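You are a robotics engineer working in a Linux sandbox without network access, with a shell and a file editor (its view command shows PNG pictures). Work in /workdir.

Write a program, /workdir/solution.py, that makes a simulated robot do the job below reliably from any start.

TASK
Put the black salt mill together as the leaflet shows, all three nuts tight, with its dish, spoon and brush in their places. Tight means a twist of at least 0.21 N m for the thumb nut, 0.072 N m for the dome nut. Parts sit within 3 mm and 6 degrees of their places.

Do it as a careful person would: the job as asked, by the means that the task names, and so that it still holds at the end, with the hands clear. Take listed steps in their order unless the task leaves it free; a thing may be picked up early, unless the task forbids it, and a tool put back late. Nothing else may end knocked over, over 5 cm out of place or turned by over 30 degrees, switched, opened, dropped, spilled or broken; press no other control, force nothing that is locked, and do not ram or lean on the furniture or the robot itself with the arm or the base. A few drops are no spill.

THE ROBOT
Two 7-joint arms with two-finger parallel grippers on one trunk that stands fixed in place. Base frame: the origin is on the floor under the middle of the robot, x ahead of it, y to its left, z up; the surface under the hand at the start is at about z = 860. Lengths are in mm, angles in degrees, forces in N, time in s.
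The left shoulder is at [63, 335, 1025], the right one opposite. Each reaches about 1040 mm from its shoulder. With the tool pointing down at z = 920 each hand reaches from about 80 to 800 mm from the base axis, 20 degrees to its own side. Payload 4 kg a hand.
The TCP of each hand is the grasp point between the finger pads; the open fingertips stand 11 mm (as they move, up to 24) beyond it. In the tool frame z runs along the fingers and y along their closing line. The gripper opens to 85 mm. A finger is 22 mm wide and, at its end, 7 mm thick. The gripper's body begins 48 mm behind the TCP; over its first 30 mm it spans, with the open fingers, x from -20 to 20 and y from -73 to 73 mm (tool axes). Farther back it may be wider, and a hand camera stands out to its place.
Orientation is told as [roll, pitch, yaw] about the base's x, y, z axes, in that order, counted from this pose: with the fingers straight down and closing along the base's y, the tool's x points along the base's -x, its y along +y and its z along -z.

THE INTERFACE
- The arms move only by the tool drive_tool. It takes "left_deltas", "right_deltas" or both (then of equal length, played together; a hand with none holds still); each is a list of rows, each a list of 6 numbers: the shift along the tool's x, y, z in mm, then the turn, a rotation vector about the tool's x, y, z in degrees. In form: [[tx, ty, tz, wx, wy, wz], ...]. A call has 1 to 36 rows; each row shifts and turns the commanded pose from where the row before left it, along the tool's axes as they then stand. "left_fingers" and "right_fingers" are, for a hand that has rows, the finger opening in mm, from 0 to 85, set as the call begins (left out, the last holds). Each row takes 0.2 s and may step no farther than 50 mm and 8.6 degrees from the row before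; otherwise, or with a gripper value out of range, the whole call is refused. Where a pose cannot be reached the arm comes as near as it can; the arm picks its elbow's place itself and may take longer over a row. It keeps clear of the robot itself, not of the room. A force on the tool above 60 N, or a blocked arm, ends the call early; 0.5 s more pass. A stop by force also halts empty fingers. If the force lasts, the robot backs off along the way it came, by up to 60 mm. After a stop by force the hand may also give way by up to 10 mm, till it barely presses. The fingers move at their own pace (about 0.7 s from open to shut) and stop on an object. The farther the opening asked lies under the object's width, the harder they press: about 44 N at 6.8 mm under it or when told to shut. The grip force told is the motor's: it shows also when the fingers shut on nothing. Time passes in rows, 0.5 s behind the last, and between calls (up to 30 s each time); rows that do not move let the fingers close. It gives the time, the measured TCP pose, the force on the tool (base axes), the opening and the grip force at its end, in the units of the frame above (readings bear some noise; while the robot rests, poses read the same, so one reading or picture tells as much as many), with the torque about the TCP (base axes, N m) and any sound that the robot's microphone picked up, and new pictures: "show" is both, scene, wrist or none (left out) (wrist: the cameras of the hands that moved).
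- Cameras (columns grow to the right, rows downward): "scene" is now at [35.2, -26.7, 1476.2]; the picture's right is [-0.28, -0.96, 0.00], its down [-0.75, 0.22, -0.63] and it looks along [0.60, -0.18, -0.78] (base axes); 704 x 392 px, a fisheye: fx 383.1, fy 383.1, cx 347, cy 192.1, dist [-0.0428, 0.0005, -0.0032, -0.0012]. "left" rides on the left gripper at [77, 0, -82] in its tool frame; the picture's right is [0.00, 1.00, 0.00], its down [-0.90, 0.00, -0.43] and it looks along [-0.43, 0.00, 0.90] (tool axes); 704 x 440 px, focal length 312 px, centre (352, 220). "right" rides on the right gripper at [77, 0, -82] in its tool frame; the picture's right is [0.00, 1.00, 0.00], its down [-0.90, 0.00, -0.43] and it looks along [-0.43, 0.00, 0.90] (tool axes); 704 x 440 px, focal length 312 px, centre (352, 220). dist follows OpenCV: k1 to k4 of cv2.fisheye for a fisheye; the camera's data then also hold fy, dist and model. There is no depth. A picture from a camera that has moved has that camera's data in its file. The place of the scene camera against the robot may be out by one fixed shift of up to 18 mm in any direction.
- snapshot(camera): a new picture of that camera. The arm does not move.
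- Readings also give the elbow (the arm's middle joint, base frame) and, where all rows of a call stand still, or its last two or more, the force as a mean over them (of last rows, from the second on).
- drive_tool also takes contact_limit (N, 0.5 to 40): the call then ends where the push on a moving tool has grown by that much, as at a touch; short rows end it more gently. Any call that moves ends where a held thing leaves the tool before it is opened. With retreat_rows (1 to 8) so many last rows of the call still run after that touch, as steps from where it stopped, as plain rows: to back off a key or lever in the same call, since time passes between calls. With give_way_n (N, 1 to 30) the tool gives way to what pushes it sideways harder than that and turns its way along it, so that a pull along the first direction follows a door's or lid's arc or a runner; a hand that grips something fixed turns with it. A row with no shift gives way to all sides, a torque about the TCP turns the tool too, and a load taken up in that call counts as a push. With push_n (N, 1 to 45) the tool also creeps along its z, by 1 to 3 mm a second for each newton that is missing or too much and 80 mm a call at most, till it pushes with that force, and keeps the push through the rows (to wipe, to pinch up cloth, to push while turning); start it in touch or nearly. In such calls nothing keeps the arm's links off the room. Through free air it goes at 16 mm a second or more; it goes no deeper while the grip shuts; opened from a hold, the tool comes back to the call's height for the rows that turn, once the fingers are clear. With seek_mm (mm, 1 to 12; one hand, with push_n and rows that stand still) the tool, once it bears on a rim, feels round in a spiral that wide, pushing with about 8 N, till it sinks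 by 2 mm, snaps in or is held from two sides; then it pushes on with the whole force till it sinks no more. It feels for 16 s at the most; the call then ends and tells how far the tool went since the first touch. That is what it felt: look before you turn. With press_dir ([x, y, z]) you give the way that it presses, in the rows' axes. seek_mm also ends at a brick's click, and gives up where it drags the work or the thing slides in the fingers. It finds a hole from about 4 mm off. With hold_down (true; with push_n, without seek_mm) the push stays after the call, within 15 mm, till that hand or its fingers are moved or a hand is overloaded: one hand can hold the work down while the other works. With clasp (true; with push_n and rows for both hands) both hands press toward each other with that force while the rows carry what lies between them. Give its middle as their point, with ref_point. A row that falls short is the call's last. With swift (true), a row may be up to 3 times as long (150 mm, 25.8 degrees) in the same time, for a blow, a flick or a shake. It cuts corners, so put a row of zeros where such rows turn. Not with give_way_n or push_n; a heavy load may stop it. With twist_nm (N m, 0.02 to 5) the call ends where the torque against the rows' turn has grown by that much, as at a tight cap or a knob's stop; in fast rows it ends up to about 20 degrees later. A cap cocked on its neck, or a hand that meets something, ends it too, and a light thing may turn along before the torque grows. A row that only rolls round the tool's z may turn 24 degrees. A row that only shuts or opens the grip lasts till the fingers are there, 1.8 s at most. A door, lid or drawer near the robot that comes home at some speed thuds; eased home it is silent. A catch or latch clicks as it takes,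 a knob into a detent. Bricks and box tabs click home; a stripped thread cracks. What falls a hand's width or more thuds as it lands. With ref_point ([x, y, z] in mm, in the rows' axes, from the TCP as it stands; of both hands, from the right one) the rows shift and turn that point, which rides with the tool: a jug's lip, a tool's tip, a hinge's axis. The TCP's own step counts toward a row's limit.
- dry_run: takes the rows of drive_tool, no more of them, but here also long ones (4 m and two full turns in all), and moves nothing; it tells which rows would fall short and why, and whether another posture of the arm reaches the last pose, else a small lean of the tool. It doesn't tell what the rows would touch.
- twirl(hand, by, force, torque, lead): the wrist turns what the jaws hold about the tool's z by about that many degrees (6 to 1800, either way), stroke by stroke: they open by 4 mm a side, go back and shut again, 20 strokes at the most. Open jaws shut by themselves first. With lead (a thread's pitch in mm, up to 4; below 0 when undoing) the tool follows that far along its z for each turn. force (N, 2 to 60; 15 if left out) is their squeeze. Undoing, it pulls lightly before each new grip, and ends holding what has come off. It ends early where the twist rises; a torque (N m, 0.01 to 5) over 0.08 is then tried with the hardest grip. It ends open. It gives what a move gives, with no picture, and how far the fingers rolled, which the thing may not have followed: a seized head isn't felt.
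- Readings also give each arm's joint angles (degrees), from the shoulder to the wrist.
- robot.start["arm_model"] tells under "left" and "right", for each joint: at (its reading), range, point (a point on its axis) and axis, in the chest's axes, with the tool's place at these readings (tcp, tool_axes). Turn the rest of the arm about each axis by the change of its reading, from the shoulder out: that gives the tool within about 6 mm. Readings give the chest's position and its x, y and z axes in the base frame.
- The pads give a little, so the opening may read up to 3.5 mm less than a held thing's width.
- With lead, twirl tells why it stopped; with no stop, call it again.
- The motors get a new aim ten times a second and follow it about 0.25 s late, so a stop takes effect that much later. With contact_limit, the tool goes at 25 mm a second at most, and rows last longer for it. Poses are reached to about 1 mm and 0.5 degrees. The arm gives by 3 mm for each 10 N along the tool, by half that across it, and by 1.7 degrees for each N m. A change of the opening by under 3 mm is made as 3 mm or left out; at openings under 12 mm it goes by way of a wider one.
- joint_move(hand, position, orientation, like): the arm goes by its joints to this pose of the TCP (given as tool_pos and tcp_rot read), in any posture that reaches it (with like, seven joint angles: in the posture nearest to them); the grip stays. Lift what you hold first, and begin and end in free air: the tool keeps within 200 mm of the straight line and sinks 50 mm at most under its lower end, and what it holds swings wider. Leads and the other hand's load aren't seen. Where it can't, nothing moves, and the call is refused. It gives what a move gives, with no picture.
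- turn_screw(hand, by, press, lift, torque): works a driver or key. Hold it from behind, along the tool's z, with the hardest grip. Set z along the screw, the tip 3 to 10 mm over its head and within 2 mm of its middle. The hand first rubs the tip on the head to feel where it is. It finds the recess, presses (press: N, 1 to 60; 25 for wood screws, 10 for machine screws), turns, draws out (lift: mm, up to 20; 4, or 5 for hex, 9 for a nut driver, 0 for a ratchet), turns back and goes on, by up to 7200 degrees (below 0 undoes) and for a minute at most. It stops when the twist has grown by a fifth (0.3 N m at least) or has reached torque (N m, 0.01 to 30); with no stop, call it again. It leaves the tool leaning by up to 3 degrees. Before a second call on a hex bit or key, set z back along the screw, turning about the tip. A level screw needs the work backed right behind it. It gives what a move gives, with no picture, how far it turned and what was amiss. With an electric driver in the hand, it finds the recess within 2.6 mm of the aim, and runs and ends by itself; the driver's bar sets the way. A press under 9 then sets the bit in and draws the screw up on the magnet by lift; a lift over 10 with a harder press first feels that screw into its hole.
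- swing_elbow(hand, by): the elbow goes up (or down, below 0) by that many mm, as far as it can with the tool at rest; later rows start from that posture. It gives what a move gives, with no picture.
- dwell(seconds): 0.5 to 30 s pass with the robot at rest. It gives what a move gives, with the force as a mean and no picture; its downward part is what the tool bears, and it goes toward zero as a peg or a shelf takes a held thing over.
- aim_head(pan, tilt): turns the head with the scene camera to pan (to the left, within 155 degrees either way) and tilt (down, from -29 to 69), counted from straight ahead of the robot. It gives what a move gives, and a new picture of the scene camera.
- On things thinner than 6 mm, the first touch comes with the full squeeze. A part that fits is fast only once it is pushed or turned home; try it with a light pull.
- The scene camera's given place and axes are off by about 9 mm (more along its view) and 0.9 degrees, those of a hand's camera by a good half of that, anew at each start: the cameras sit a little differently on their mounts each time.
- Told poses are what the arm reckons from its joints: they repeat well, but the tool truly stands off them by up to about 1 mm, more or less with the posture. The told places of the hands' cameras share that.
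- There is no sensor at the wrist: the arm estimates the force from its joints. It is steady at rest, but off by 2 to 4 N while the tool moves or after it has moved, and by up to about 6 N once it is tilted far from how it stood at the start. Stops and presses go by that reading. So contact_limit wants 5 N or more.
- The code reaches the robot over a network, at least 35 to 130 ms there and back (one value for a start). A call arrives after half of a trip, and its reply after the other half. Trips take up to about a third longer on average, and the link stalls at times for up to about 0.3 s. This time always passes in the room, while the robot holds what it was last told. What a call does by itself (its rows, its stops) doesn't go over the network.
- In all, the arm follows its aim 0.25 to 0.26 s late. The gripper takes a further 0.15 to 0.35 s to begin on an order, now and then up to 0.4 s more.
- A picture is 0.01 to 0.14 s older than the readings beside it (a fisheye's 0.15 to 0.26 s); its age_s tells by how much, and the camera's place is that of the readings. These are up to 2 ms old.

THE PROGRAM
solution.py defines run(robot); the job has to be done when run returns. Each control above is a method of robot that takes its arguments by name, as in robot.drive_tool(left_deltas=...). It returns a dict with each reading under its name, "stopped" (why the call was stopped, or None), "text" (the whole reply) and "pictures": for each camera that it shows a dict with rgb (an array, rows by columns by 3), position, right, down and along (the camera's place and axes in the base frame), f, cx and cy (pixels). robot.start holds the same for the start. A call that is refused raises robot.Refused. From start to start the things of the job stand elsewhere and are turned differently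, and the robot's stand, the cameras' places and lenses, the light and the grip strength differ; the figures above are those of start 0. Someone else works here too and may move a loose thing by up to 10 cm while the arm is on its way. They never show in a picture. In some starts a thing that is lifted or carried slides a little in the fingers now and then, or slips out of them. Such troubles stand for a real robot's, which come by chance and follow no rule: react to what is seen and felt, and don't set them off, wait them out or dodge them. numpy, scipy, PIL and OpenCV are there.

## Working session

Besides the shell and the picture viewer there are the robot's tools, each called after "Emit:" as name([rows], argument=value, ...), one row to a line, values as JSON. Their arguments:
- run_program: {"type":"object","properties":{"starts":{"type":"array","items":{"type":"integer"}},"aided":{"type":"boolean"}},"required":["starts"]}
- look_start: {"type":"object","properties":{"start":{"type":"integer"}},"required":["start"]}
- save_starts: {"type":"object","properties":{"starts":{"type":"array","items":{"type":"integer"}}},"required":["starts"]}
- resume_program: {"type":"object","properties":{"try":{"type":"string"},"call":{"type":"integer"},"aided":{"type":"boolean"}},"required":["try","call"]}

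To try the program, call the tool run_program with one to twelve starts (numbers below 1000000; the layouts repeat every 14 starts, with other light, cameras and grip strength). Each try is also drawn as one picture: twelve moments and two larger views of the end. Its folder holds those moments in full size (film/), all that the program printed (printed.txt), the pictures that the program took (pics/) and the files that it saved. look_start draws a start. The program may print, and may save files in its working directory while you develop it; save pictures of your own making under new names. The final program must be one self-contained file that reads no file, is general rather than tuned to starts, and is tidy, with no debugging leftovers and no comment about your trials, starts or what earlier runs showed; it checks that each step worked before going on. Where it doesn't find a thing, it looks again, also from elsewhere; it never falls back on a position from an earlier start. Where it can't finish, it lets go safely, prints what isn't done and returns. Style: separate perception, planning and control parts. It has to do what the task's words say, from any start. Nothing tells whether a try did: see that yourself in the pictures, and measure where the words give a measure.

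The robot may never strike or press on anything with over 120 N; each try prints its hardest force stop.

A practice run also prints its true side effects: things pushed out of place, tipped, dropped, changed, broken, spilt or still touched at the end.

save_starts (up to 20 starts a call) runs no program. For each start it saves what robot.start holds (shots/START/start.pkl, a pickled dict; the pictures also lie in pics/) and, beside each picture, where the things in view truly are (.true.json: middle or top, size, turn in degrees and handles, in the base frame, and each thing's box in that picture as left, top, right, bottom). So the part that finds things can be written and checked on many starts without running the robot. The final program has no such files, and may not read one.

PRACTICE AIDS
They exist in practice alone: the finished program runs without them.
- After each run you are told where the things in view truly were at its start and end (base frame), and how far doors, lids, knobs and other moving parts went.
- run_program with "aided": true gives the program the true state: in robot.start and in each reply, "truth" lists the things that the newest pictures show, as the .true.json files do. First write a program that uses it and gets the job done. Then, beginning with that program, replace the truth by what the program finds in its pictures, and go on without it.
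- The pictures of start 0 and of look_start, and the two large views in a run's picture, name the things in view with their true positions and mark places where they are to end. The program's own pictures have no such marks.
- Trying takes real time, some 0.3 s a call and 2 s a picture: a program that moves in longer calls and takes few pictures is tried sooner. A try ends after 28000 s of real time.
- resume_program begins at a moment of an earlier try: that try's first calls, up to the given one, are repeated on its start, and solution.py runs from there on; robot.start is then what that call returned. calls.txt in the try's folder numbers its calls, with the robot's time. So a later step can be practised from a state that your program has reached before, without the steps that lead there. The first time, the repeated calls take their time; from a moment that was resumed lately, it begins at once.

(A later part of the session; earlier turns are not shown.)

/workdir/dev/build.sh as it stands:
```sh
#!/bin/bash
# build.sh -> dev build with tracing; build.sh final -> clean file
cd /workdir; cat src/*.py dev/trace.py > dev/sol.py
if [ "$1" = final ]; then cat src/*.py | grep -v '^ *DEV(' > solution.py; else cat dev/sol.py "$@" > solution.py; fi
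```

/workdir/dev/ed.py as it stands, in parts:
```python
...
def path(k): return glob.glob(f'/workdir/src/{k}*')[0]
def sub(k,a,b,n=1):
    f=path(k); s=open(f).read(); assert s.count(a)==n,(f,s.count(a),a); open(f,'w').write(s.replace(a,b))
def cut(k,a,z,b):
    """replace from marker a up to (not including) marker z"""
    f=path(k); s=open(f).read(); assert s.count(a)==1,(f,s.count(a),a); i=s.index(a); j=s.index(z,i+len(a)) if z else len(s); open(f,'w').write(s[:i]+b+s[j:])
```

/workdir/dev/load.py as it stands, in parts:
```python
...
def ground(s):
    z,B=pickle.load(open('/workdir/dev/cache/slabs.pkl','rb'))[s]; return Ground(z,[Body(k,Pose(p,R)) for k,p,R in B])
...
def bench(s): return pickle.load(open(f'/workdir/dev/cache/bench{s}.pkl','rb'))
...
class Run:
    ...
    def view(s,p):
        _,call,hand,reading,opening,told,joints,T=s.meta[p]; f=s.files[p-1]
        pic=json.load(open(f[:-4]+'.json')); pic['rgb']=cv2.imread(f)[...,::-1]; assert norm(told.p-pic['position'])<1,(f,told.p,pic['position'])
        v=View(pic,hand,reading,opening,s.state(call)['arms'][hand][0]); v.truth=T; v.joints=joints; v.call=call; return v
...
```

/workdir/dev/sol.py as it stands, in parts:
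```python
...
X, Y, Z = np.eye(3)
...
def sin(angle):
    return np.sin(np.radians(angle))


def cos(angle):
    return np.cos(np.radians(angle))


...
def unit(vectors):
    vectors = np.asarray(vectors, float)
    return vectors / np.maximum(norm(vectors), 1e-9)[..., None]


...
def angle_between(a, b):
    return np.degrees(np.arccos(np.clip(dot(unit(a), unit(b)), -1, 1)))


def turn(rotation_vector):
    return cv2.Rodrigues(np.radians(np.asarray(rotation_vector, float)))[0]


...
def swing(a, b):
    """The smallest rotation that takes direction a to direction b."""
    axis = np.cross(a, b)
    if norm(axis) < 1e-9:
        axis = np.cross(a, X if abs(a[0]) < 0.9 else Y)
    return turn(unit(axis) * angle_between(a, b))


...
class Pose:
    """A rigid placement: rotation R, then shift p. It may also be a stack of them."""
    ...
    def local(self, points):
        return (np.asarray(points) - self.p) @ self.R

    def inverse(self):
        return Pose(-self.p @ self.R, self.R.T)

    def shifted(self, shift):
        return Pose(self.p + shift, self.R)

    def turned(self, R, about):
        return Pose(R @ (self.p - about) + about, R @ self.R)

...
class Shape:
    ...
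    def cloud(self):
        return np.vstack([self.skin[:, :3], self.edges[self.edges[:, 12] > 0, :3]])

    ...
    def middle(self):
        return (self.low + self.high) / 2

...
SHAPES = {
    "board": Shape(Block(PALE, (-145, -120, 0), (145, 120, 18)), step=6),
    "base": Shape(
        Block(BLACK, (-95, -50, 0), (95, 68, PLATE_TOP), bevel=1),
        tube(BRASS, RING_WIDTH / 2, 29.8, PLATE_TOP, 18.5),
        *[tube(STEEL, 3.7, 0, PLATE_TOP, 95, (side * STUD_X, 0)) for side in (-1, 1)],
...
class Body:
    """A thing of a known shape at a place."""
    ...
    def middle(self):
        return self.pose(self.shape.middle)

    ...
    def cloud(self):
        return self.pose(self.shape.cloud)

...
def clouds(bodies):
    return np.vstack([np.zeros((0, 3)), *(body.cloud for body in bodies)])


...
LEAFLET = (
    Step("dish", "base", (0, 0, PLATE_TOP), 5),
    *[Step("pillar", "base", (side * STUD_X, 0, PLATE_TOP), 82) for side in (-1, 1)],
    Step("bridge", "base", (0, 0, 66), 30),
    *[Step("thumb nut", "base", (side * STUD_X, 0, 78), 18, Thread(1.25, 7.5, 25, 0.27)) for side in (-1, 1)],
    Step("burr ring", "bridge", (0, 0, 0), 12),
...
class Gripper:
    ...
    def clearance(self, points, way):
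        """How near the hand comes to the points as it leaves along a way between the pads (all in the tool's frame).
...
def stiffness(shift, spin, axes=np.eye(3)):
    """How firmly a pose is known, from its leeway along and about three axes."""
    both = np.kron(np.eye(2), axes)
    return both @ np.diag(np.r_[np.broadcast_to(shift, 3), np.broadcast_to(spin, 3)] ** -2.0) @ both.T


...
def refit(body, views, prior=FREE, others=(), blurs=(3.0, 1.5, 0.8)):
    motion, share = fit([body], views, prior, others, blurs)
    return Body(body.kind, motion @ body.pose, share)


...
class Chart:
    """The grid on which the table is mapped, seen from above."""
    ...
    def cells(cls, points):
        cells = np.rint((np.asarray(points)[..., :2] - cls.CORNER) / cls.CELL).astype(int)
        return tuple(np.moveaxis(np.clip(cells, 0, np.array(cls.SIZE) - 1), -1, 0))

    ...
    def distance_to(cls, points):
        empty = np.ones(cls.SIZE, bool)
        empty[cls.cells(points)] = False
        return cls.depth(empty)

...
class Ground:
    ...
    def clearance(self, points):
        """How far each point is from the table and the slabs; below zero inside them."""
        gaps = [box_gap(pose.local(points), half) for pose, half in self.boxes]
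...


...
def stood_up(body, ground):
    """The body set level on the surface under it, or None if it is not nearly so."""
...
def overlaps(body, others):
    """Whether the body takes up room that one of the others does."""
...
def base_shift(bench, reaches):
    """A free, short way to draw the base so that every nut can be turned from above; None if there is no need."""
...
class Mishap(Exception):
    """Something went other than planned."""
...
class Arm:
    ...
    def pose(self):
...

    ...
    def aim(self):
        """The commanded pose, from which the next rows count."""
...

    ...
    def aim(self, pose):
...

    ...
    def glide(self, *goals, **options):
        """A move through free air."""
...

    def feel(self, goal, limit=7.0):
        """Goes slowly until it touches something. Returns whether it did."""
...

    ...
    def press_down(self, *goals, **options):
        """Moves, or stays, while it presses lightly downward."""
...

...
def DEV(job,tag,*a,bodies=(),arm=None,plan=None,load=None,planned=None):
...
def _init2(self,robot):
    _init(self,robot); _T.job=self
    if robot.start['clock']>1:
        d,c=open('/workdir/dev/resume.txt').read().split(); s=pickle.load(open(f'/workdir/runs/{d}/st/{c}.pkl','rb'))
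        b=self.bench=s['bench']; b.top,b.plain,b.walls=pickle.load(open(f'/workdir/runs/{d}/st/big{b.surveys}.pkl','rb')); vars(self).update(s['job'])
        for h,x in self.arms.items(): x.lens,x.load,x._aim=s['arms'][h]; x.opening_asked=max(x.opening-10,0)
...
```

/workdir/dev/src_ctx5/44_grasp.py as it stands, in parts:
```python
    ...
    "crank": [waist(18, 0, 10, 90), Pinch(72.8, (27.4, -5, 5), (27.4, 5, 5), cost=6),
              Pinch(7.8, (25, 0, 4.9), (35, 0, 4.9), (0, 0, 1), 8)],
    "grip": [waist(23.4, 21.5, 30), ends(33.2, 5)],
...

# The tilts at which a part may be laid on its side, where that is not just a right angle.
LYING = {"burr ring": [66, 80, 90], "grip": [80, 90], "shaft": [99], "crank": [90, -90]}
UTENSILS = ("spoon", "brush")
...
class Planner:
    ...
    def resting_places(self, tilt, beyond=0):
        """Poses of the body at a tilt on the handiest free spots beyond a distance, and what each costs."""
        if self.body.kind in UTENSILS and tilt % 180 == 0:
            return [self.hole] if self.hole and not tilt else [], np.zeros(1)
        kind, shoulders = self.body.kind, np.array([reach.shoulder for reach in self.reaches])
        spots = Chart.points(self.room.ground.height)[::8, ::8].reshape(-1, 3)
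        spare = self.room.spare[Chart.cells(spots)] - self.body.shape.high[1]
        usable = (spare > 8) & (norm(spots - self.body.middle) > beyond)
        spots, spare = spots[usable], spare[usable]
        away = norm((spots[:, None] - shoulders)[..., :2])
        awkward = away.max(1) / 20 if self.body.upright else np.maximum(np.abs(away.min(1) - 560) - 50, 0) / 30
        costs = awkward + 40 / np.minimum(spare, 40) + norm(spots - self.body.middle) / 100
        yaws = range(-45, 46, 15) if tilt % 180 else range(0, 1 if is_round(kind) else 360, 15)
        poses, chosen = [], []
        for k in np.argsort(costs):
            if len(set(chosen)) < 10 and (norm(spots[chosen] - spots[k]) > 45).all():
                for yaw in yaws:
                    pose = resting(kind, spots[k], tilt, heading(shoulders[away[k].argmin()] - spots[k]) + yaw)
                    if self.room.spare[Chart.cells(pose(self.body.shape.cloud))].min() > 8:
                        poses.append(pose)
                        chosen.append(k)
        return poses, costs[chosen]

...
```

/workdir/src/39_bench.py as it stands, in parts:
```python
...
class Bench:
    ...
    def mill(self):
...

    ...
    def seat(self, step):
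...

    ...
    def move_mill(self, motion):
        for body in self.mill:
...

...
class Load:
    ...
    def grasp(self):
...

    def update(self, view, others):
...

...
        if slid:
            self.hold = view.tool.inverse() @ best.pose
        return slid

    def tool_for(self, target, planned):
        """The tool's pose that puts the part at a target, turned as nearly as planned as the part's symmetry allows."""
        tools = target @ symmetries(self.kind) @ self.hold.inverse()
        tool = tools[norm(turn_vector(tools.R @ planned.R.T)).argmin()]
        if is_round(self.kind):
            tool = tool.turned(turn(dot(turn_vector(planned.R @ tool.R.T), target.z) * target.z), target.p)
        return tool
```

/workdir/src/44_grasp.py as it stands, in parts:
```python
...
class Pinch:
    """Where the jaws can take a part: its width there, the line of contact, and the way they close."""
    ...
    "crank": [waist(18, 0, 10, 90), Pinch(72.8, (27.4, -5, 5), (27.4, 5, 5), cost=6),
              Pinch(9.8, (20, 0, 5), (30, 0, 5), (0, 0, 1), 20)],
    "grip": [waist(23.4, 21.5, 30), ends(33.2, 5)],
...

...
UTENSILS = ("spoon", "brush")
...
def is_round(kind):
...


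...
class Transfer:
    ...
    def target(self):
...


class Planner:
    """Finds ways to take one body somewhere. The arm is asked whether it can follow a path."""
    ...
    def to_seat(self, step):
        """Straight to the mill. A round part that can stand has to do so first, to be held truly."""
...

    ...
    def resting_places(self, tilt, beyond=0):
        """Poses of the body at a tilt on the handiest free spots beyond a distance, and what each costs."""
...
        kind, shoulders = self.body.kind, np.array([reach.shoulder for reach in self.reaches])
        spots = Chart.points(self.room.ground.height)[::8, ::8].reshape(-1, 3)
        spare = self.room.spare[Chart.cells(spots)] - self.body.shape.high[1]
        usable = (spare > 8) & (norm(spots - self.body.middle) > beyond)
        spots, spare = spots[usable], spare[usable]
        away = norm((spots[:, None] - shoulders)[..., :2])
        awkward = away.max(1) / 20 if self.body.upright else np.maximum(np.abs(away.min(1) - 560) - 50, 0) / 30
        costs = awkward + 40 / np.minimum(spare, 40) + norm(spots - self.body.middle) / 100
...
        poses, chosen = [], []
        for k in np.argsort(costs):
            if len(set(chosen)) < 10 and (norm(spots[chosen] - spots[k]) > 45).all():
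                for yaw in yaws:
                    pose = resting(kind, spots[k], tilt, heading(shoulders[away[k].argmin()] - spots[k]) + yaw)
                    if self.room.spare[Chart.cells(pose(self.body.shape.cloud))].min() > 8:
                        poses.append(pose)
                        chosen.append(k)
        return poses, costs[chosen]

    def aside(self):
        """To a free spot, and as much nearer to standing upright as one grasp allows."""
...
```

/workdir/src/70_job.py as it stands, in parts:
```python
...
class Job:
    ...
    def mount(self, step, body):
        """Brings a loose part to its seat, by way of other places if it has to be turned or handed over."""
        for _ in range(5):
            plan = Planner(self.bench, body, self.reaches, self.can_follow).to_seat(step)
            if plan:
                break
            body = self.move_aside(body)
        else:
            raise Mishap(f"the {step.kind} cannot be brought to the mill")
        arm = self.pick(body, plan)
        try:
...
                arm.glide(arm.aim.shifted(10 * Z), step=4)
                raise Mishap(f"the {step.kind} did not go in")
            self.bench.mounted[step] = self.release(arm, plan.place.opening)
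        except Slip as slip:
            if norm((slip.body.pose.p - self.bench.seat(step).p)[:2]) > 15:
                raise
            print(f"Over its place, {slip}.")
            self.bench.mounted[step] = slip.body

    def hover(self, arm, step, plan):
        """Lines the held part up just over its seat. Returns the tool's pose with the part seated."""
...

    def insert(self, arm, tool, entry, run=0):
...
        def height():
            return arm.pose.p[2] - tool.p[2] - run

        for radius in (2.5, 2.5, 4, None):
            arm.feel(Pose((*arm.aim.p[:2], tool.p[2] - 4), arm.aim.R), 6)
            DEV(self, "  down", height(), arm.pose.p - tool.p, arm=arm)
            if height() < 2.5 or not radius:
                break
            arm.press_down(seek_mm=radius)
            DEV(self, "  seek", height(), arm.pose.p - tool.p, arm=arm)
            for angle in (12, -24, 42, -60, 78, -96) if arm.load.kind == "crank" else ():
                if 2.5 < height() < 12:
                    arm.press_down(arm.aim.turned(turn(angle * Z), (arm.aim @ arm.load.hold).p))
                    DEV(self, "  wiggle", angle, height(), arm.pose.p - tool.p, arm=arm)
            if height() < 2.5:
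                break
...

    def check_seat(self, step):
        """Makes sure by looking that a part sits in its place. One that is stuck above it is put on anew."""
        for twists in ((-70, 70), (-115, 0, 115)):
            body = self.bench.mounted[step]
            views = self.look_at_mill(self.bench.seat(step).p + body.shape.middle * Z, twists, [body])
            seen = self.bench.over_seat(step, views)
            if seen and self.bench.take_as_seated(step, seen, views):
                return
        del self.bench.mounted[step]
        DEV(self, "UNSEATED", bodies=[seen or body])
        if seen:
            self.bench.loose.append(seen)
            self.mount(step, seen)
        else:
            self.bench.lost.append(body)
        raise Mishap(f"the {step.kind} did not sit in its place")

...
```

```bash
cd /workdir/dev; export OMP_NUM_THREADS=1 OPENBLAS_NUM_THREADS=1; cp -r ../src src_ctx5; cat > /tmp/e.py <<'E'
import sys; sys.path.insert(0,'/workdir/dev')
from ed import *
cut('39','    def update(self, view, others):','    def tool_for','''    def update(self, view, others):
        """Follows a slide down between the pads. Returns whether there was one."""
        def fitted(drop, leeway):
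            body = Body(self.kind, (view.tool @ self.hold).shifted(-drop * Z))
            return refit(body, [view], stiffness((0.1, 0.1, leeway), 0.1), others)

        unmoved = fitted(0, 0.1)
        best = max((fitted(drop, 3) for drop in (2, 6, 10, 14)), key=by_score)
        slid = best.score > unmoved.score + 0.12
        DEV(None, "  slide", unmoved.score, best.score, (best.middle - unmoved.middle)[2], slid)
        if slid:
            self.hold = view.tool.inverse() @ best.pose
        return slid

''')
sub('44','Pinch(7.8, (25, 0, 4.9), (35, 0, 4.9), (0, 0, 1), 8)]','Pinch(9.8, (20, 0, 5), (30, 0, 5), (0, 0, 1), 20)]')
sub('44','''# The tilts at which a part may be laid on its side, where that is not just a right angle.
LYING = {"burr ring": [66, 80, 90], "grip": [80, 90], "shaft": [99], "crank": [90, -90]}''','''# The tilts at which a part may be put down on its way to standing, where that is not just a right angle.
# From the smallest ones the crank rolls onto its foot by itself.
LYING = {"burr ring": [66, 80, 90], "grip": [80, 90], "shaft": [99], "crank": [30, -30, 90, -90, 120, -120]}''')
sub('44','''        if self.body.kind in UTENSILS and tilt % 180 == 0:
            return [self.hole] if self.hole and not tilt else [], np.zeros(1)
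''','''        if self.hole and not tilt:
            return [self.hole], np.zeros(1)
''')
sub('44','''        yaws = range(-45, 46, 15) if tilt % 180 else range(0, 1 if is_round(kind) else 360, 15)
''','''        yaws = range(0, 360, 15) if kind in ("crank", "bridge") else range(-45, 46, 15) if tilt % 180 else [0]
''')
cut('70','    def insert(self','    def check_seat','''    def insert(self, arm, tool, entry, run=0):
        """Lowers the held part toward a pose of the tool, feeling for the way in. Returns whether it went in."""
        def height():
            return arm.pose.p[2] - tool.p[2] - run

        for radius in (2.5, 2.5, 4, None):
            arm.feel(Pose((*arm.aim.p[:2], tool.p[2] - 4), arm.aim.R), 6)
            DEV(self, "  down", height(), arm.pose.p - tool.p, arm=arm)
            if height() < 2.5 or not radius:
                break
            arm.press_down(seek_mm=radius)
            DEV(self, "  seek", height(), arm.pose.p - tool.p, arm=arm)
            for angle in (12, -24, 42, -60, 78, -96) if arm.load.kind == "crank" else ():
                if 2.5 < height() < 12:
                    arm.press_down(arm.aim.turned(turn(angle * Z), (arm.aim @ arm.load.hold).p))
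                    DEV(self, "  wiggle", angle, height(), arm.pose.p - tool.p, arm=arm)
            if height() < 2.5:
                break
        return height() < max(entry / 2, 2.5)

''')
sub('70','''            self.insert(arm, self.hover(arm, step, plan), step.entry, step.run)
''','''            if not self.insert(arm, self.hover(arm, step, plan), step.entry, step.run):
                arm.glide(arm.aim.shifted(10 * Z), step=4)
                raise Mishap(f"the {step.kind} did not go in")
''')
E
python /tmp/e.py; ./build.sh; cat ../src/30_camera.py; sed -n 1,120p ../src/36_bench.py
```

```text
# =============================================================================
# Perception: pictures and the cameras' true mounts
# =============================================================================

DIRECTIONS = 8

# Each material's colours, from shade to glare, as lab() gives them.
PALETTE = {
    WALNUT: [(14, 16, 19), (30, 23, 32), (52, 28, 43), (62, 17, 22)],
    BLACK: [(10, 1, 4), (33, 8, 15), (36, 1, 2), (52, 3, 0)],
    BRASS: [(14, 9, 27), (30, 17, 54), (55, 18, 83), (78, 6, 95), (94, -9, 60)],
    STEEL: [(30, 5, 18), (55, 8, 30), (78, 3, 12), (99, 0, 0)],
    GLASS: [(48, -13, 24), (70, -15, 28), (86, -15, 18)],
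    PALE: [(72, 10, 40), (85, 5, 33), (99, -3, 14)],
    TABLE: [(58, 22, 70), (75, 15, 80), (90, -2, 72), (93, 0, 48)],
}


@lru_cache(maxsize=None)
def material_table():
    """For each colour, in steps of 4, how likely each material is."""
    weights = [0.7, 1.5, 0.8]
    colours = lab(grid(*[np.arange(2, 256, 4)] * 3)[None])[0] * weights
    likely = []
    for stops in PALETTE.values():
        shades = np.vstack([np.linspace(a, b, 8) for a, b in itertools.pairwise(stops)])
        likely.append((1 + (cKDTree(shades * weights).query(colours)[0] / 18) ** 2) ** -4)
    return np.float32(likely / (np.sum(likely, 0) + 0.002)).T.reshape(64, 64, 64, -1)


@dataclass
class Lens:
    """A hand's camera: its told mount on the tool, and how it truly differs from that."""

    mount: Pose
    offset: Pose = field(default_factory=Pose)
    zoom: float = 1.0
    reading_bias: np.ndarray = field(default_factory=lambda: np.zeros(3))


def told_pose(picture):
    axes = np.c_[picture["right"], picture["down"], picture["along"]]
    return Pose(picture["position"], Rotation.from_matrix(axes).as_matrix())


class View:
    """One picture of a hand's camera, with the tool's pose and opening as they read."""

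    def __init__(self, picture, hand, reading, opening, lens):
        self.rgb = np.ascontiguousarray(picture["rgb"])
        self.hand, self.reading, self.opening, self.lens = hand, reading, opening, lens
        self.told, self.told_focal = told_pose(picture), picture["f"]
        self.centre = np.array([picture["cx"], picture["cy"]]) - 0.5
        self.size = np.array(self.rgb.shape[1::-1])
        self.correct()

    def correct(self, sag=Pose()):
        self.pose = self.told @ self.lens.offset @ sag
        self.tool = self.pose @ (self.lens.mount @ self.lens.offset).inverse()
        self.focal = self.told_focal * self.lens.zoom

    def project(self, points):
        local = self.pose.local(points)
        return self.centre + self.focal * local[..., :2] / np.maximum(local[..., 2:], 1.0)

    def rays(self, pixels):
        flat = (pixels - self.centre) / self.focal
        return np.c_[flat, np.ones(len(flat))] @ self.pose.R.T

    def frames(self, pixels, border=2):
        return ((pixels > border) & (pixels < self.size - 1 - border)).all(-1)

    def shows(self, points):
        """Which points lie in the picture and beside the hand's own fingers."""
        pixels = self.project(points)
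        return self.frames(pixels) & (sample(self.beside_hand, pixels) > 0)

    @cached_property
    def beside_hand(self):
        mask = np.full(self.rgb.shape[:2], 255, np.uint8)
        for corners in gripper(self.opening).finger_corners(margin=3.0):
            pixels = np.clip(self.project(self.tool(corners)), -3000, 3000)
            cv2.fillConvexPoly(mask, cv2.convexHull(pixels.astype(np.int32)), 0)
        return mask

    @cached_property
    def gradients(self):
        """The products xx, xy, yy of the colour's gradients."""
        colours = cv2.GaussianBlur(lab(self.rgb), (0, 0), 0.6)
        gx, gy = (cv2.Scharr(colours, -1, dx, 1 - dx, scale=1 / 32) for dx in (1, 0))
        return np.dstack([dot(gx, gx), dot(gx, gy), dot(gy, gy)])

    def _even_gradients(self):
        """The gradients, with all clear edges equally strong and faint ones left out."""
        even = self.gradients / (self.gradients[..., ::2].sum(-1, keepdims=True) + 4.0 ** 2)
        return even * even[..., ::2].sum(-1, keepdims=True) * (self.beside_hand[..., None] > 0)

    @cached_property
    def busy(self):
        """How much each neighbourhood holds edges of several directions (0 to 255)."""
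        xx, xy, yy = cv2.split(cv2.GaussianBlur(self._even_gradients(), (0, 0), 9))
        return np.uint8(np.clip(1500 * (xx + yy - np.hypot(xx - yy, 2 * xy)), 0, 255))

    @cached_property
    def cues(self):
        """Layers in percent: how likely each material is, then how much an edge of each direction stands out."""
        likely = material_table()[tuple(cv2.split(cv2.GaussianBlur(self.rgb, (0, 0), 1) >> 2))]
        xx, xy, yy = cv2.split(self._even_gradients())
        edges = np.array([cv2.dilate(np.maximum(2.5 * ((xx - yy) * cos(a) + 2 * xy * sin(a)) - 1.5 * (xx + yy), 0),
                                     np.ones((5, 5))) for a in np.arange(0, 360, 360 / DIRECTIONS)])
        layers = [*cv2.split(likely), *(edges - edges.mean(0))]
        return np.int8([100 * cv2.GaussianBlur(layer, (0, 0), 1) * (self.beside_hand > 0) for layer in layers])

    def edges_across(self, pixels, normals, reach):
        """Offsets and strengths (0 to 1) of the edges met along each pixel's normal."""
        steps = np.arange(-reach - 1, reach + 2.0)
        xx, xy, yy = np.moveaxis(sample(self.gradients, pixels[:, None] + steps[:, None] * normals[:, None]), -1, 0)
        u, v = normals.T[..., None]
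        energy = np.maximum(xx * u * u + 2 * xy * u * v + yy * v * v, 1e-6)
        strength = energy / (energy + 4.0 ** 2) * (energy / (xx + yy + 1e-6)) ** 3
        height = np.log(energy + 1)
        rise, fall = height[:, 1:-1] - height[:, :-2], height[:, 1:-1] - height[:, 2:]
        peak = (rise > 0) & (fall >= 0)
        return steps[1:-1] + peak * (rise - fall) / np.where(peak, 2 * (rise + fall), 1), peak * strength[:, 1:-1]


def lab(rgb):
    """Lightness and two hue axes. Hue is stressed, so that shadows count for less."""
    return cv2.cvtColor(np.float32(rgb) / 255, cv2.COLOR_RGB2Lab) * np.float32([1, 1.5, 1.5])


def sample(image, pixels):
    """The image's values at pixels of any array shape, interpolated."""
    flat = np.asarray(pixels, np.float32).reshape(-1, 2)
    width = min(max(len(flat), 1), 4096)
    padded = np.zeros((max(-(-len(flat) // width), 1) * width, 2), np.float32)
    padded[:len(flat)] = flat
    values = cv2.remap(image, padded.reshape(-1, width, 2), None, cv2.INTER_LINEAR,
                       borderMode=cv2.BORDER_REPLICATE)
    return values.reshape(len(padded), -1)[:len(flat)].reshape(np.shape(pixels)[:-1] + image.shape[2:])


def match_features(views):
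    """Rows of (view, other view, pixel, other pixel) for spots that two views share."""
    sift = cv2.SIFT_create(1500, contrastThreshold=0.012, enable_precise_upscale=True)
    found = []
    for view in views:
        mask = cv2.erode(view.beside_hand, np.ones((45, 45), np.uint8))
        spots, looks = sift.detectAndCompute(cv2.cvtColor(view.rgb, cv2.COLOR_RGB2GRAY), mask)
        looks = np.sqrt(looks / looks.sum(1, keepdims=True)) if len(spots) > 2 else None
        found.append((np.array([spot.pt for spot in spots]), looks))
    rows = []
    for i, j in itertools.combinations(range(len(views)), 2):
        baseline = views[j].pose.p - views[i].pose.p
        if not 40 < norm(baseline) < 380 or found[i][1] is None or found[j][1] is None:
            continue
        distance = 1 - found[i][1] @ found[j][1].T
        best, nearest = distance.argmin(1), np.partition(distance, 1, axis=1)
        good = (nearest[:, 0] < 0.6 * nearest[:, 1]) & (distance.argmin(0)[best] == np.arange(len(best)))
        here, there = found[i][0][good], found[j][0][best[good]]
        planes = unit(np.cross(views[i].rays(here), baseline))
        good = np.abs(dot(planes, unit(views[j].rays(there)))) < 0.1
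        rows.append(np.c_[np.tile([i, j], (good.sum(), 1)), here[good], there[good]])
    return np.vstack(rows)


def settle_mount(views):
    """Splits what one hand's views tell into the camera's mount and a fixed error of the TCP reading."""
    lens = views[0].lens
    terms = np.vstack([np.c_[view.reading.R, np.eye(3)] for view in views])
    gaps = np.concatenate([view.told.p - view.reading.p for view in views])
    place, lens.reading_bias = np.linalg.lstsq(terms, gaps, rcond=None)[0].reshape(2, 3)
    axes = Rotation.from_matrix([view.reading.R.T @ view.told.R for view in views]).mean()
    lens.mount = Pose(place, axes.as_matrix())


def calibrate(views, matches):
    """Finds each camera's true mount and each view's sag, so that matched rays meet.

    Returns the median miss in pixels.
    """
    for hand in SIDE:
        settle_mount([view for view in views if view.hand == hand])
    first, second = matches[:, :2].T.astype(int)
    side = np.array([list(SIDE).index(view.hand) for view in views])
    told_R = np.array([view.told.R for view in views])
    told_p = np.array([view.told.p for view in views])
    focal, centre = views[0].told_focal, views[0].centre
    leeway = np.r_[np.tile([20, 20, 20, 3, 3, 3, 0.002], 2), np.tile([0.7] * 3 + [0.1] * 3, len(views))]

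    def misses(x):
        mounts, sags = x[:14].reshape(2, 7)[side], x[14:].reshape(-1, 6)
        R = told_R @ Rotation.from_rotvec(mounts[:, 3:6] + sags[:, 3:], degrees=True).as_matrix()
        p = told_p + np.einsum("nij,nj->ni", told_R, mounts[:, :3] + sags[:, :3])
        a, b = (np.einsum("nij,nj->ni", R[k], np.c_[pixels - centre, focal * (1 + mounts[k, 6])])
                for k, pixels in ((first, matches[:, 2:4]), (second, matches[:, 4:6])))
        baseline = p[second] - p[first]
        slopes = [np.einsum("nji,nj->ni", R[k], np.cross(ray, baseline))[:, :2]
                  for k, ray in ((first, b), (second, a))]
        return dot(np.cross(a, b), baseline) / norm(np.hstack(slopes))

    x = np.zeros(len(leeway))
    for scale, count in [(s, 14) for s in (10, 5, 2, 1, 0.6)] + [(0.4, len(x))] * 3:
        miss = misses(x)
        slope = np.array([(misses(x + 1e-5 * e) - miss) / 1e-5 for e in np.eye(len(x))[:count]])
        weighted, stiffness = slope / (1 + (miss / scale) ** 2), leeway[:count] ** -2
        x[:count] -= np.linalg.solve(weighted @ slope.T + np.diag(stiffness),
                                     weighted @ miss + stiffness * x[:count])
    for view, mount, sag in zip(views, x[:14].reshape(2, 7)[side], x[14:].reshape(-1, 6)):
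        view.lens.offset, view.lens.zoom = Pose(mount[:3], turn(mount[3:6])), 1 + mount[6]
        view.correct(Pose(sag[:3], turn(sag[3:])))
    return np.median(np.abs(misses(x)))


def triangulate(views, matches):
    """The matched spots whose rays meet cleanly, as points in the room."""
    points = []
    for i, j in np.unique(matches[:, :2], axis=0).astype(int):
        rows = matches[(matches[:, 0] == i) & (matches[:, 1] == j)]
        a, b = unit(views[i].rays(rows[:, 2:4])), unit(views[j].rays(rows[:, 4:6]))
        across, baseline = np.cross(a, b), views[j].pose.p - views[i].pose.p
        depth = dot(np.cross(baseline, b), across) / np.maximum(dot(across, across), 1e-9)
        met = views[i].pose.p + depth[:, None] * a
        good = (norm(views[j].project(met) - rows[:, 4:6]) < 0.8) & (norm(across) > 0.15) & (depth > 100)
        points.append(met[good])
    return np.vstack(points)


# =============================================================================
# Perception: the table, the boards and the mill's base
# =============================================================================

class Chart:
    """The grid on which the table is mapped, seen from above."""

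    CELL = 3.0
    CORNER = np.array([240.0, -750.0])
    SIZE = (240, 500)

    @classmethod
    def points(cls, height):
        flat = cls.place(np.moveaxis(np.indices(cls.SIZE), 0, -1))
        return np.dstack([flat, np.broadcast_to(height, cls.SIZE)])

    @classmethod
    def place(cls, cells):
        return cls.CORNER + cls.CELL * np.asarray(cells)

    @classmethod
    def cells(cls, points):
        cells = np.rint((np.asarray(points)[..., :2] - cls.CORNER) / cls.CELL).astype(int)
        return tuple(np.moveaxis(np.clip(cells, 0, np.array(cls.SIZE) - 1), -1, 0))

    @classmethod
    def distance_to(cls, points):
        empty = np.ones(cls.SIZE, bool)
        empty[cls.cells(points)] = False
        return cls.depth(empty)

    @classmethod
    def depth(cls, region):
        """How far each cell lies inside the region."""
        return cls.CELL * np.minimum(cv2.distanceTransform(np.uint8(region), cv2.DIST_L2, 5), max(cls.SIZE))


def nearest_views(views, point, count):
    return sorted((view for view in views if view.shows(point)), key=lambda view: norm(view.pose.p - point))[:count]


def majority(layers, shown):
    """The median over the views that show a cell, or zero where none does."""
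    ordered = np.sort(np.where(shown, layers, np.inf), 0)
    return np.nan_to_num(np.take_along_axis(ordered, shown.sum(0)[None] // 2, 0)[0], posinf=0)


def find_slabs(views, kind, table, tint, count, riders=()):
    """The boards or the base: rectangles that have more of a tint than what surrounds them.

    The riders are bodies that stand on the slab, in its frame.
    """
    def fitted(pose, near):
        motion, share = fit([Body(kind, pose), *moved(riders, pose)], near, STANDING, blurs=WIDE)
        return Body(kind, motion @ pose, share)

    slab = SHAPES[kind].slab
    points = Chart.points(table + 2 * slab.half[2])
    shown = np.array([view.shows(points) & (norm(points - view.pose.p) < 600) for view in views])
    picture = majority([sample(view.rgb, view.project(points)) @ np.float32(tint) for view in views], shown)
    reach = int(norm(slab.half) / Chart.CELL) + 6
    around = Chart.CELL * grid(*[np.arange(-reach, reach + 1)] * 2, [0])
    yaws = np.arange(0, 180, 2.0)
    contrast = []
    for yaw in yaws:
        outside = (np.abs(around @ turn(yaw * Z)) - slab.half)[:, :2].max(1).reshape(2 * reach + 1, -1)
        inner, outer = np.abs(outside + 5) < 5, np.abs(outside - 5) < 5
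        contrast.append(cv2.filter2D(picture, -1, inner / inner.sum() - outer / outer.sum()))
    contrast, found = np.array(contrast) * (Chart.depth(shown.any(0)) > slab.half[1]), []
    for _ in range(count + 2):
        best, *cell = np.unravel_index(contrast.argmax(), contrast.shape)
        middle = np.r_[Chart.place(cell), table + slab.half[2]]
        guesses = [Pose(middle, turn((yaws[best] + flip) * Z)) @ Pose(-slab.middle) for flip in (0, 180)]
        found.append(max((fitted(guess, nearest_views(views, middle, 8)) for guess in guesses), key=by_score))
        contrast[:, norm(points - middle) < 2 * slab.half[1]] = 0
    return [body for body in sorted(found, key=by_score)[-count:] if body.score > 0.3]


def find_walls(points, table):
    """The leaflet and whatever else stands tall behind the work, each as a sheet of points with room to spare."""
    points = points[points[:, 2] > table + 25]
    points = points[cKDTree(points).query(points, 6)[0][:, -1] < 20]
    patches = ndimage.label(Chart.distance_to(points) < 24)[0][Chart.cells(points)]
    walls = [np.zeros((0, 3))]
    for patch in np.flatnonzero(np.bincount(patches) > 25):
        face = points[patches == patch]
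        for _ in range(3):
            slopes = np.linalg.lstsq(np.c_[face[:, 1:], np.ones(len(face))], face[:, 0], rcond=None)[0]
            misses = np.abs(face @ [-1, *slopes[:2]] + slopes[2])
            face = face[misses < 3 * np.median(misses) + 2]
        if np.ptp(face[:, 1]) > 220 or face[:, 0].min() > 850:
            sheet = grid(np.arange(face[:, 1].min() - 45, face[:, 1].max() + 50, 5), np.arange(table, table + 280, 4))
            walls.append(np.c_[sheet @ slopes[:2] + slopes[2] - 4, sheet])
    return np.vstack(walls)


class Ground:
    """The level surfaces on which things rest: the table, and the slabs on it."""

    def __init__(self, table, slabs):
        self.table, self.slabs = table, slabs
        self.boxes = [(body.pose @ Pose(body.shape.slab.middle), body.shape.slab.half) for body in slabs]
        self.height = np.full(Chart.SIZE, table)
        self.surface = np.zeros(Chart.SIZE, int)
        for number, (pose, half) in enumerate(self.boxes, 1):
            inside = (np.abs(pose.local(Chart.points(pose.p[2]))) < half).all(-1)
            self.height[inside], self.surface[inside] = pose.p[2] + half[2], number

    def levels_near(self, point, reach):
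        around = point[:2] + grid(*[np.linspace(-reach, reach, 7)] * 2)
        return np.unique(self.height[Chart.cells(around)])

    def clearance(self, points):
        """How far each point is from the table and the slabs; below zero inside them."""
        gaps = [box_gap(pose.local(points), half) for pose, half in self.boxes]
        return np.min([points[..., 2] - self.table, *gaps], 0)
```

```bash
cd /workdir/dev; export OMP_NUM_THREADS=1 OPENBLAS_NUM_THREADS=1; cat > mc.py <<'E'
"""Monte Carlo of dropped parts: mc.py seed n [kinds..]"""
from load import *
from scipy.spatial import ConvexHull
def settle_pose(kind,R):
    """roll the convex hull quasi-statically to a stable face"""
    sh=SHAPES[kind]; P=sh.cloud[ConvexHull(sh.cloud).vertices]; com=sh.cloud.mean(0); P=P-com
    h=lambda d:(P@d.T).max(0)
    d=-Z@R
    for rad in (3,1,.3):
        for _ in range(200):
            a=unit(np.cross(d,[.3,.5,.81])); b=np.cross(d,a)
            c=unit(np.array([d+np.radians(rad)*(cos(t)*a+sin(t)*b) for t in range(0,360,6)])); k=h(c).argmin()
            if h(c)[k]>h(d[None])[0]-1e-3: break
            d=c[k]
    return swing(R@d,-Z)@R
def rest(kind,spot,R):
    sh=SHAPES[kind]; R=settle_pose(kind,R); pose=Pose(spot,R)@Pose(-sh.middle)
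    b=Body(kind,pose.shifted((spot[2]-pose(sh.cloud)[:,2].min())*Z))
    return b
def scene(rng,kinds):
    while True:
        s=rng.integers(14); B=bench(s); B.holes={}; B.lost=[]; B.plain|=Chart.distance_to(np.vstack([B.rims,clouds(B.mill+B.loose)]))<25
        st=rng.choice([x for x in LEAFLET if not kinds or x.kind in kinds])
        sh=base_shift(B,REACH)
        if sh is not None: B.move_mill(Pose(sh))
        for x in LEAFLET:
            c=[b for b in B.loose if b.kind==x.kind]; src=min(c,key=lambda b:not b.upright) if c else None
            if src: B.loose.remove(src)
            if x is st: break
            B.mounted[x]=Body(x.kind,B.seat(x)@Pose(R=turn(-90*Z*(x.kind=='crank'))))
        if not src: continue
        if st.kind in UTENSILS: B.holes[st.kind]=src.pose
        G=B.ground
        for _ in range(30):
            p=src.middle+rng.random()*(B.seat(st).p-src.middle)+rng.normal(0,35,3); p[2]=G.height[Chart.cells(p)]
            R=Rotation.random(random_state=rng).as_matrix()
            b=rest(st.kind,p,R); b=stood_up(b,G) or b
            o=clouds(B.mill[1:]+B.loose+[]); bc=B.base.cloud; o=np.vstack([o,bc[bc[:,2]>B.base.pose.p[2]+15]])
            if G.clearance(b.cloud).min()>-0.5 and cKDTree(o).query(b.cloud)[0].min()>1.5 and not overlaps(b,B.mill[1:]+B.loose): B.loose.insert(0,b); return s,B,st,b
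if __name__=='__main__':
  for seed in range(int(sys.argv[1]),int(sys.argv[1])+int(sys.argv[2])):
    rng=np.random.default_rng(seed); s,B,st,b=scene(rng,sys.argv[3:]); t0=time.time()
    out=f"{seed} L{s} {st.kind} at{b.middle.round().astype(int).tolist()} mill{B.base.pose.local(b.middle).round().astype(int).tolist()} t{b.tilt:.0f}:"
    for k in range(5):
        P=Planner(B,b,REACH,lambda *a:True); p=P.to_seat(st); direct=bool(p); p=p or P.aside()
        if not p or direct: break
        B.loose.remove(b); b=Body(b.kind,p.target)
        if not b.upright: m=b.middle; b=rest(b.kind,np.r_[m[:2],B.ground.height[Chart.cells(m)]],b.pose.R); b=stood_up(b,B.ground) or b
        B.loose.insert(0,b); out+=f" w{p.grasp.width:.0f}c{p.cost:.0f}>t{angle_between(p.target.z,Z):.0f}/{b.tilt:.0f}"
    print('ok  ' if direct else 'FAIL',out,f'D{p.cost:.0f}' if direct else 'NONE' if not p else 'LOOP',f'{time.time()-t0:.0f}s',flush=True)
E
(timeout 500 python mc.py 0 14 crank > /tmp/a.txt 2>&1 &  timeout 500 python mc.py 100 14 crank > /tmp/b.txt 2>&1; wait); cat /tmp/a.txt /tmp/b.txt
```

```text
ok   0 L11 crank at[553, -245, 887] mill[89, -171, 25] t90: w73c13>t90/90 w73c21>t30/0 D4 11s
ok   1 L6 crank at[590, -295, 886] mill[183, 76, 26] t90: w73c16>t30/0 D3 5s
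ok   2 L11 crank at[517, -326, 884] mill[95, -259, 23] t164: w73c23>t90/90 w73c21>t30/0 D4 7s
ok   3 L11 crank at[545, -277, 887] mill[97, -203, 25] t90: w10c23>t90/90 w73c19>t30/0 D4 9s
ok   4 L10 crank at[598, -115, 889] mill[19, -48, 28] t1: w18c26>t0/0 D5 11s
FAIL 5 L9 crank at[483, -102, 867] mill[-41, -65, 6] t164: NONE 12s
ok   6 L6 crank at[629, -330, 892] mill[212, 120, 31] t0: D4 1s
ok   7 L13 crank at[528, -109, 868] mill[134, 7, 7] t90: w73c20>t30/0 D5 5s
FAIL 8 L10 crank at[569, -82, 883] mill[-25, -45, 22] t90: NONE 13s
ok   9 L5 crank at[466, -300, 887] mill[185, 208, 25] t90: w73c22>t30/0 D4 4s
ok   10 L10 crank at[499, -251, 869] mill[41, -215, 7] t90: w73c19>t30/0 D5 5s
ok   11 L1 crank at[591, -154, 887] mill[-131, 18, 26] t90: w73c24>t30/0 D4 4s
ok   12 L8 crank at[583, -189, 892] mill[-6, 243, 32] t0: D6 1s
ok   13 L12 crank at[595, -189, 892] mill[-61, 275, 32] t0: D8 2s
ok   100 L10 crank at[603, -286, 887] mill[141, -169, 26] t90: w73c19>t30/0 D5 5s
ok   101 L4 crank at[503, -120, 886] mill[211, -13, 25] t90: w73c27>t0/0 D6 3s
ok   102 L6 crank at[645, -317, 892] mill[197, 134, 31] t0: D3 1s
ok   103 L7 crank at[622, -327, 892] mill[-157, -178, 32] t0: D3 1s
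ok   104 L9 crank at[512, -143, 867] mill[2, -92, 5] t164: w73c30>t120/90 w73c19>t30/0 D4 13s
ok   105 L3 crank at[648, -272, 892] mill[244, 35, 31] t0: D7 1s
ok   106 L7 crank at[767, -419, 866] mill[-146, -349, 6] t164: w73c32>t120/90 w73c19>t30/0 D3 9s
FAIL 107 L1 crank at[626, -18, 883] mill[-7, -49, 22] t90: NONE 13s
FAIL 108 L0 crank at[526, -176, 896] mill[50, -111, 35] t90: NONE 14s
ok   109 L7 crank at[677, -292, 887] mill[-97, -202, 26] t90: w73c18>t30/0 D3 4s
ok   110 L8 crank at[597, -119, 892] mill[-24, 175, 32] t0: D6 1s
ok   111 L6 crank at[587, -306, 886] mill[195, 75, 26] t90: w73c18>t30/0 D3 5s
ok   112 L2 crank at[640, -310, 886] mill[-191, 189, 27] t90: w73c19>t30/0 D4 4s
ok   113 L4 crank at[466, -301, 865] mill[393, -43, 5] t164: w73c21>t180/164 w73c27>t120/90 w73c19>t30/0 D6 20s
```

```bash
cd /workdir/dev; export OMP_NUM_THREADS=1 OPENBLAS_NUM_THREADS=1; ./build.sh; nohup nice -n 19 timeout 3300 python mc.py 1000 400 > /tmp/mc1.txt 2>&1 &
```

```text
(no output)
```

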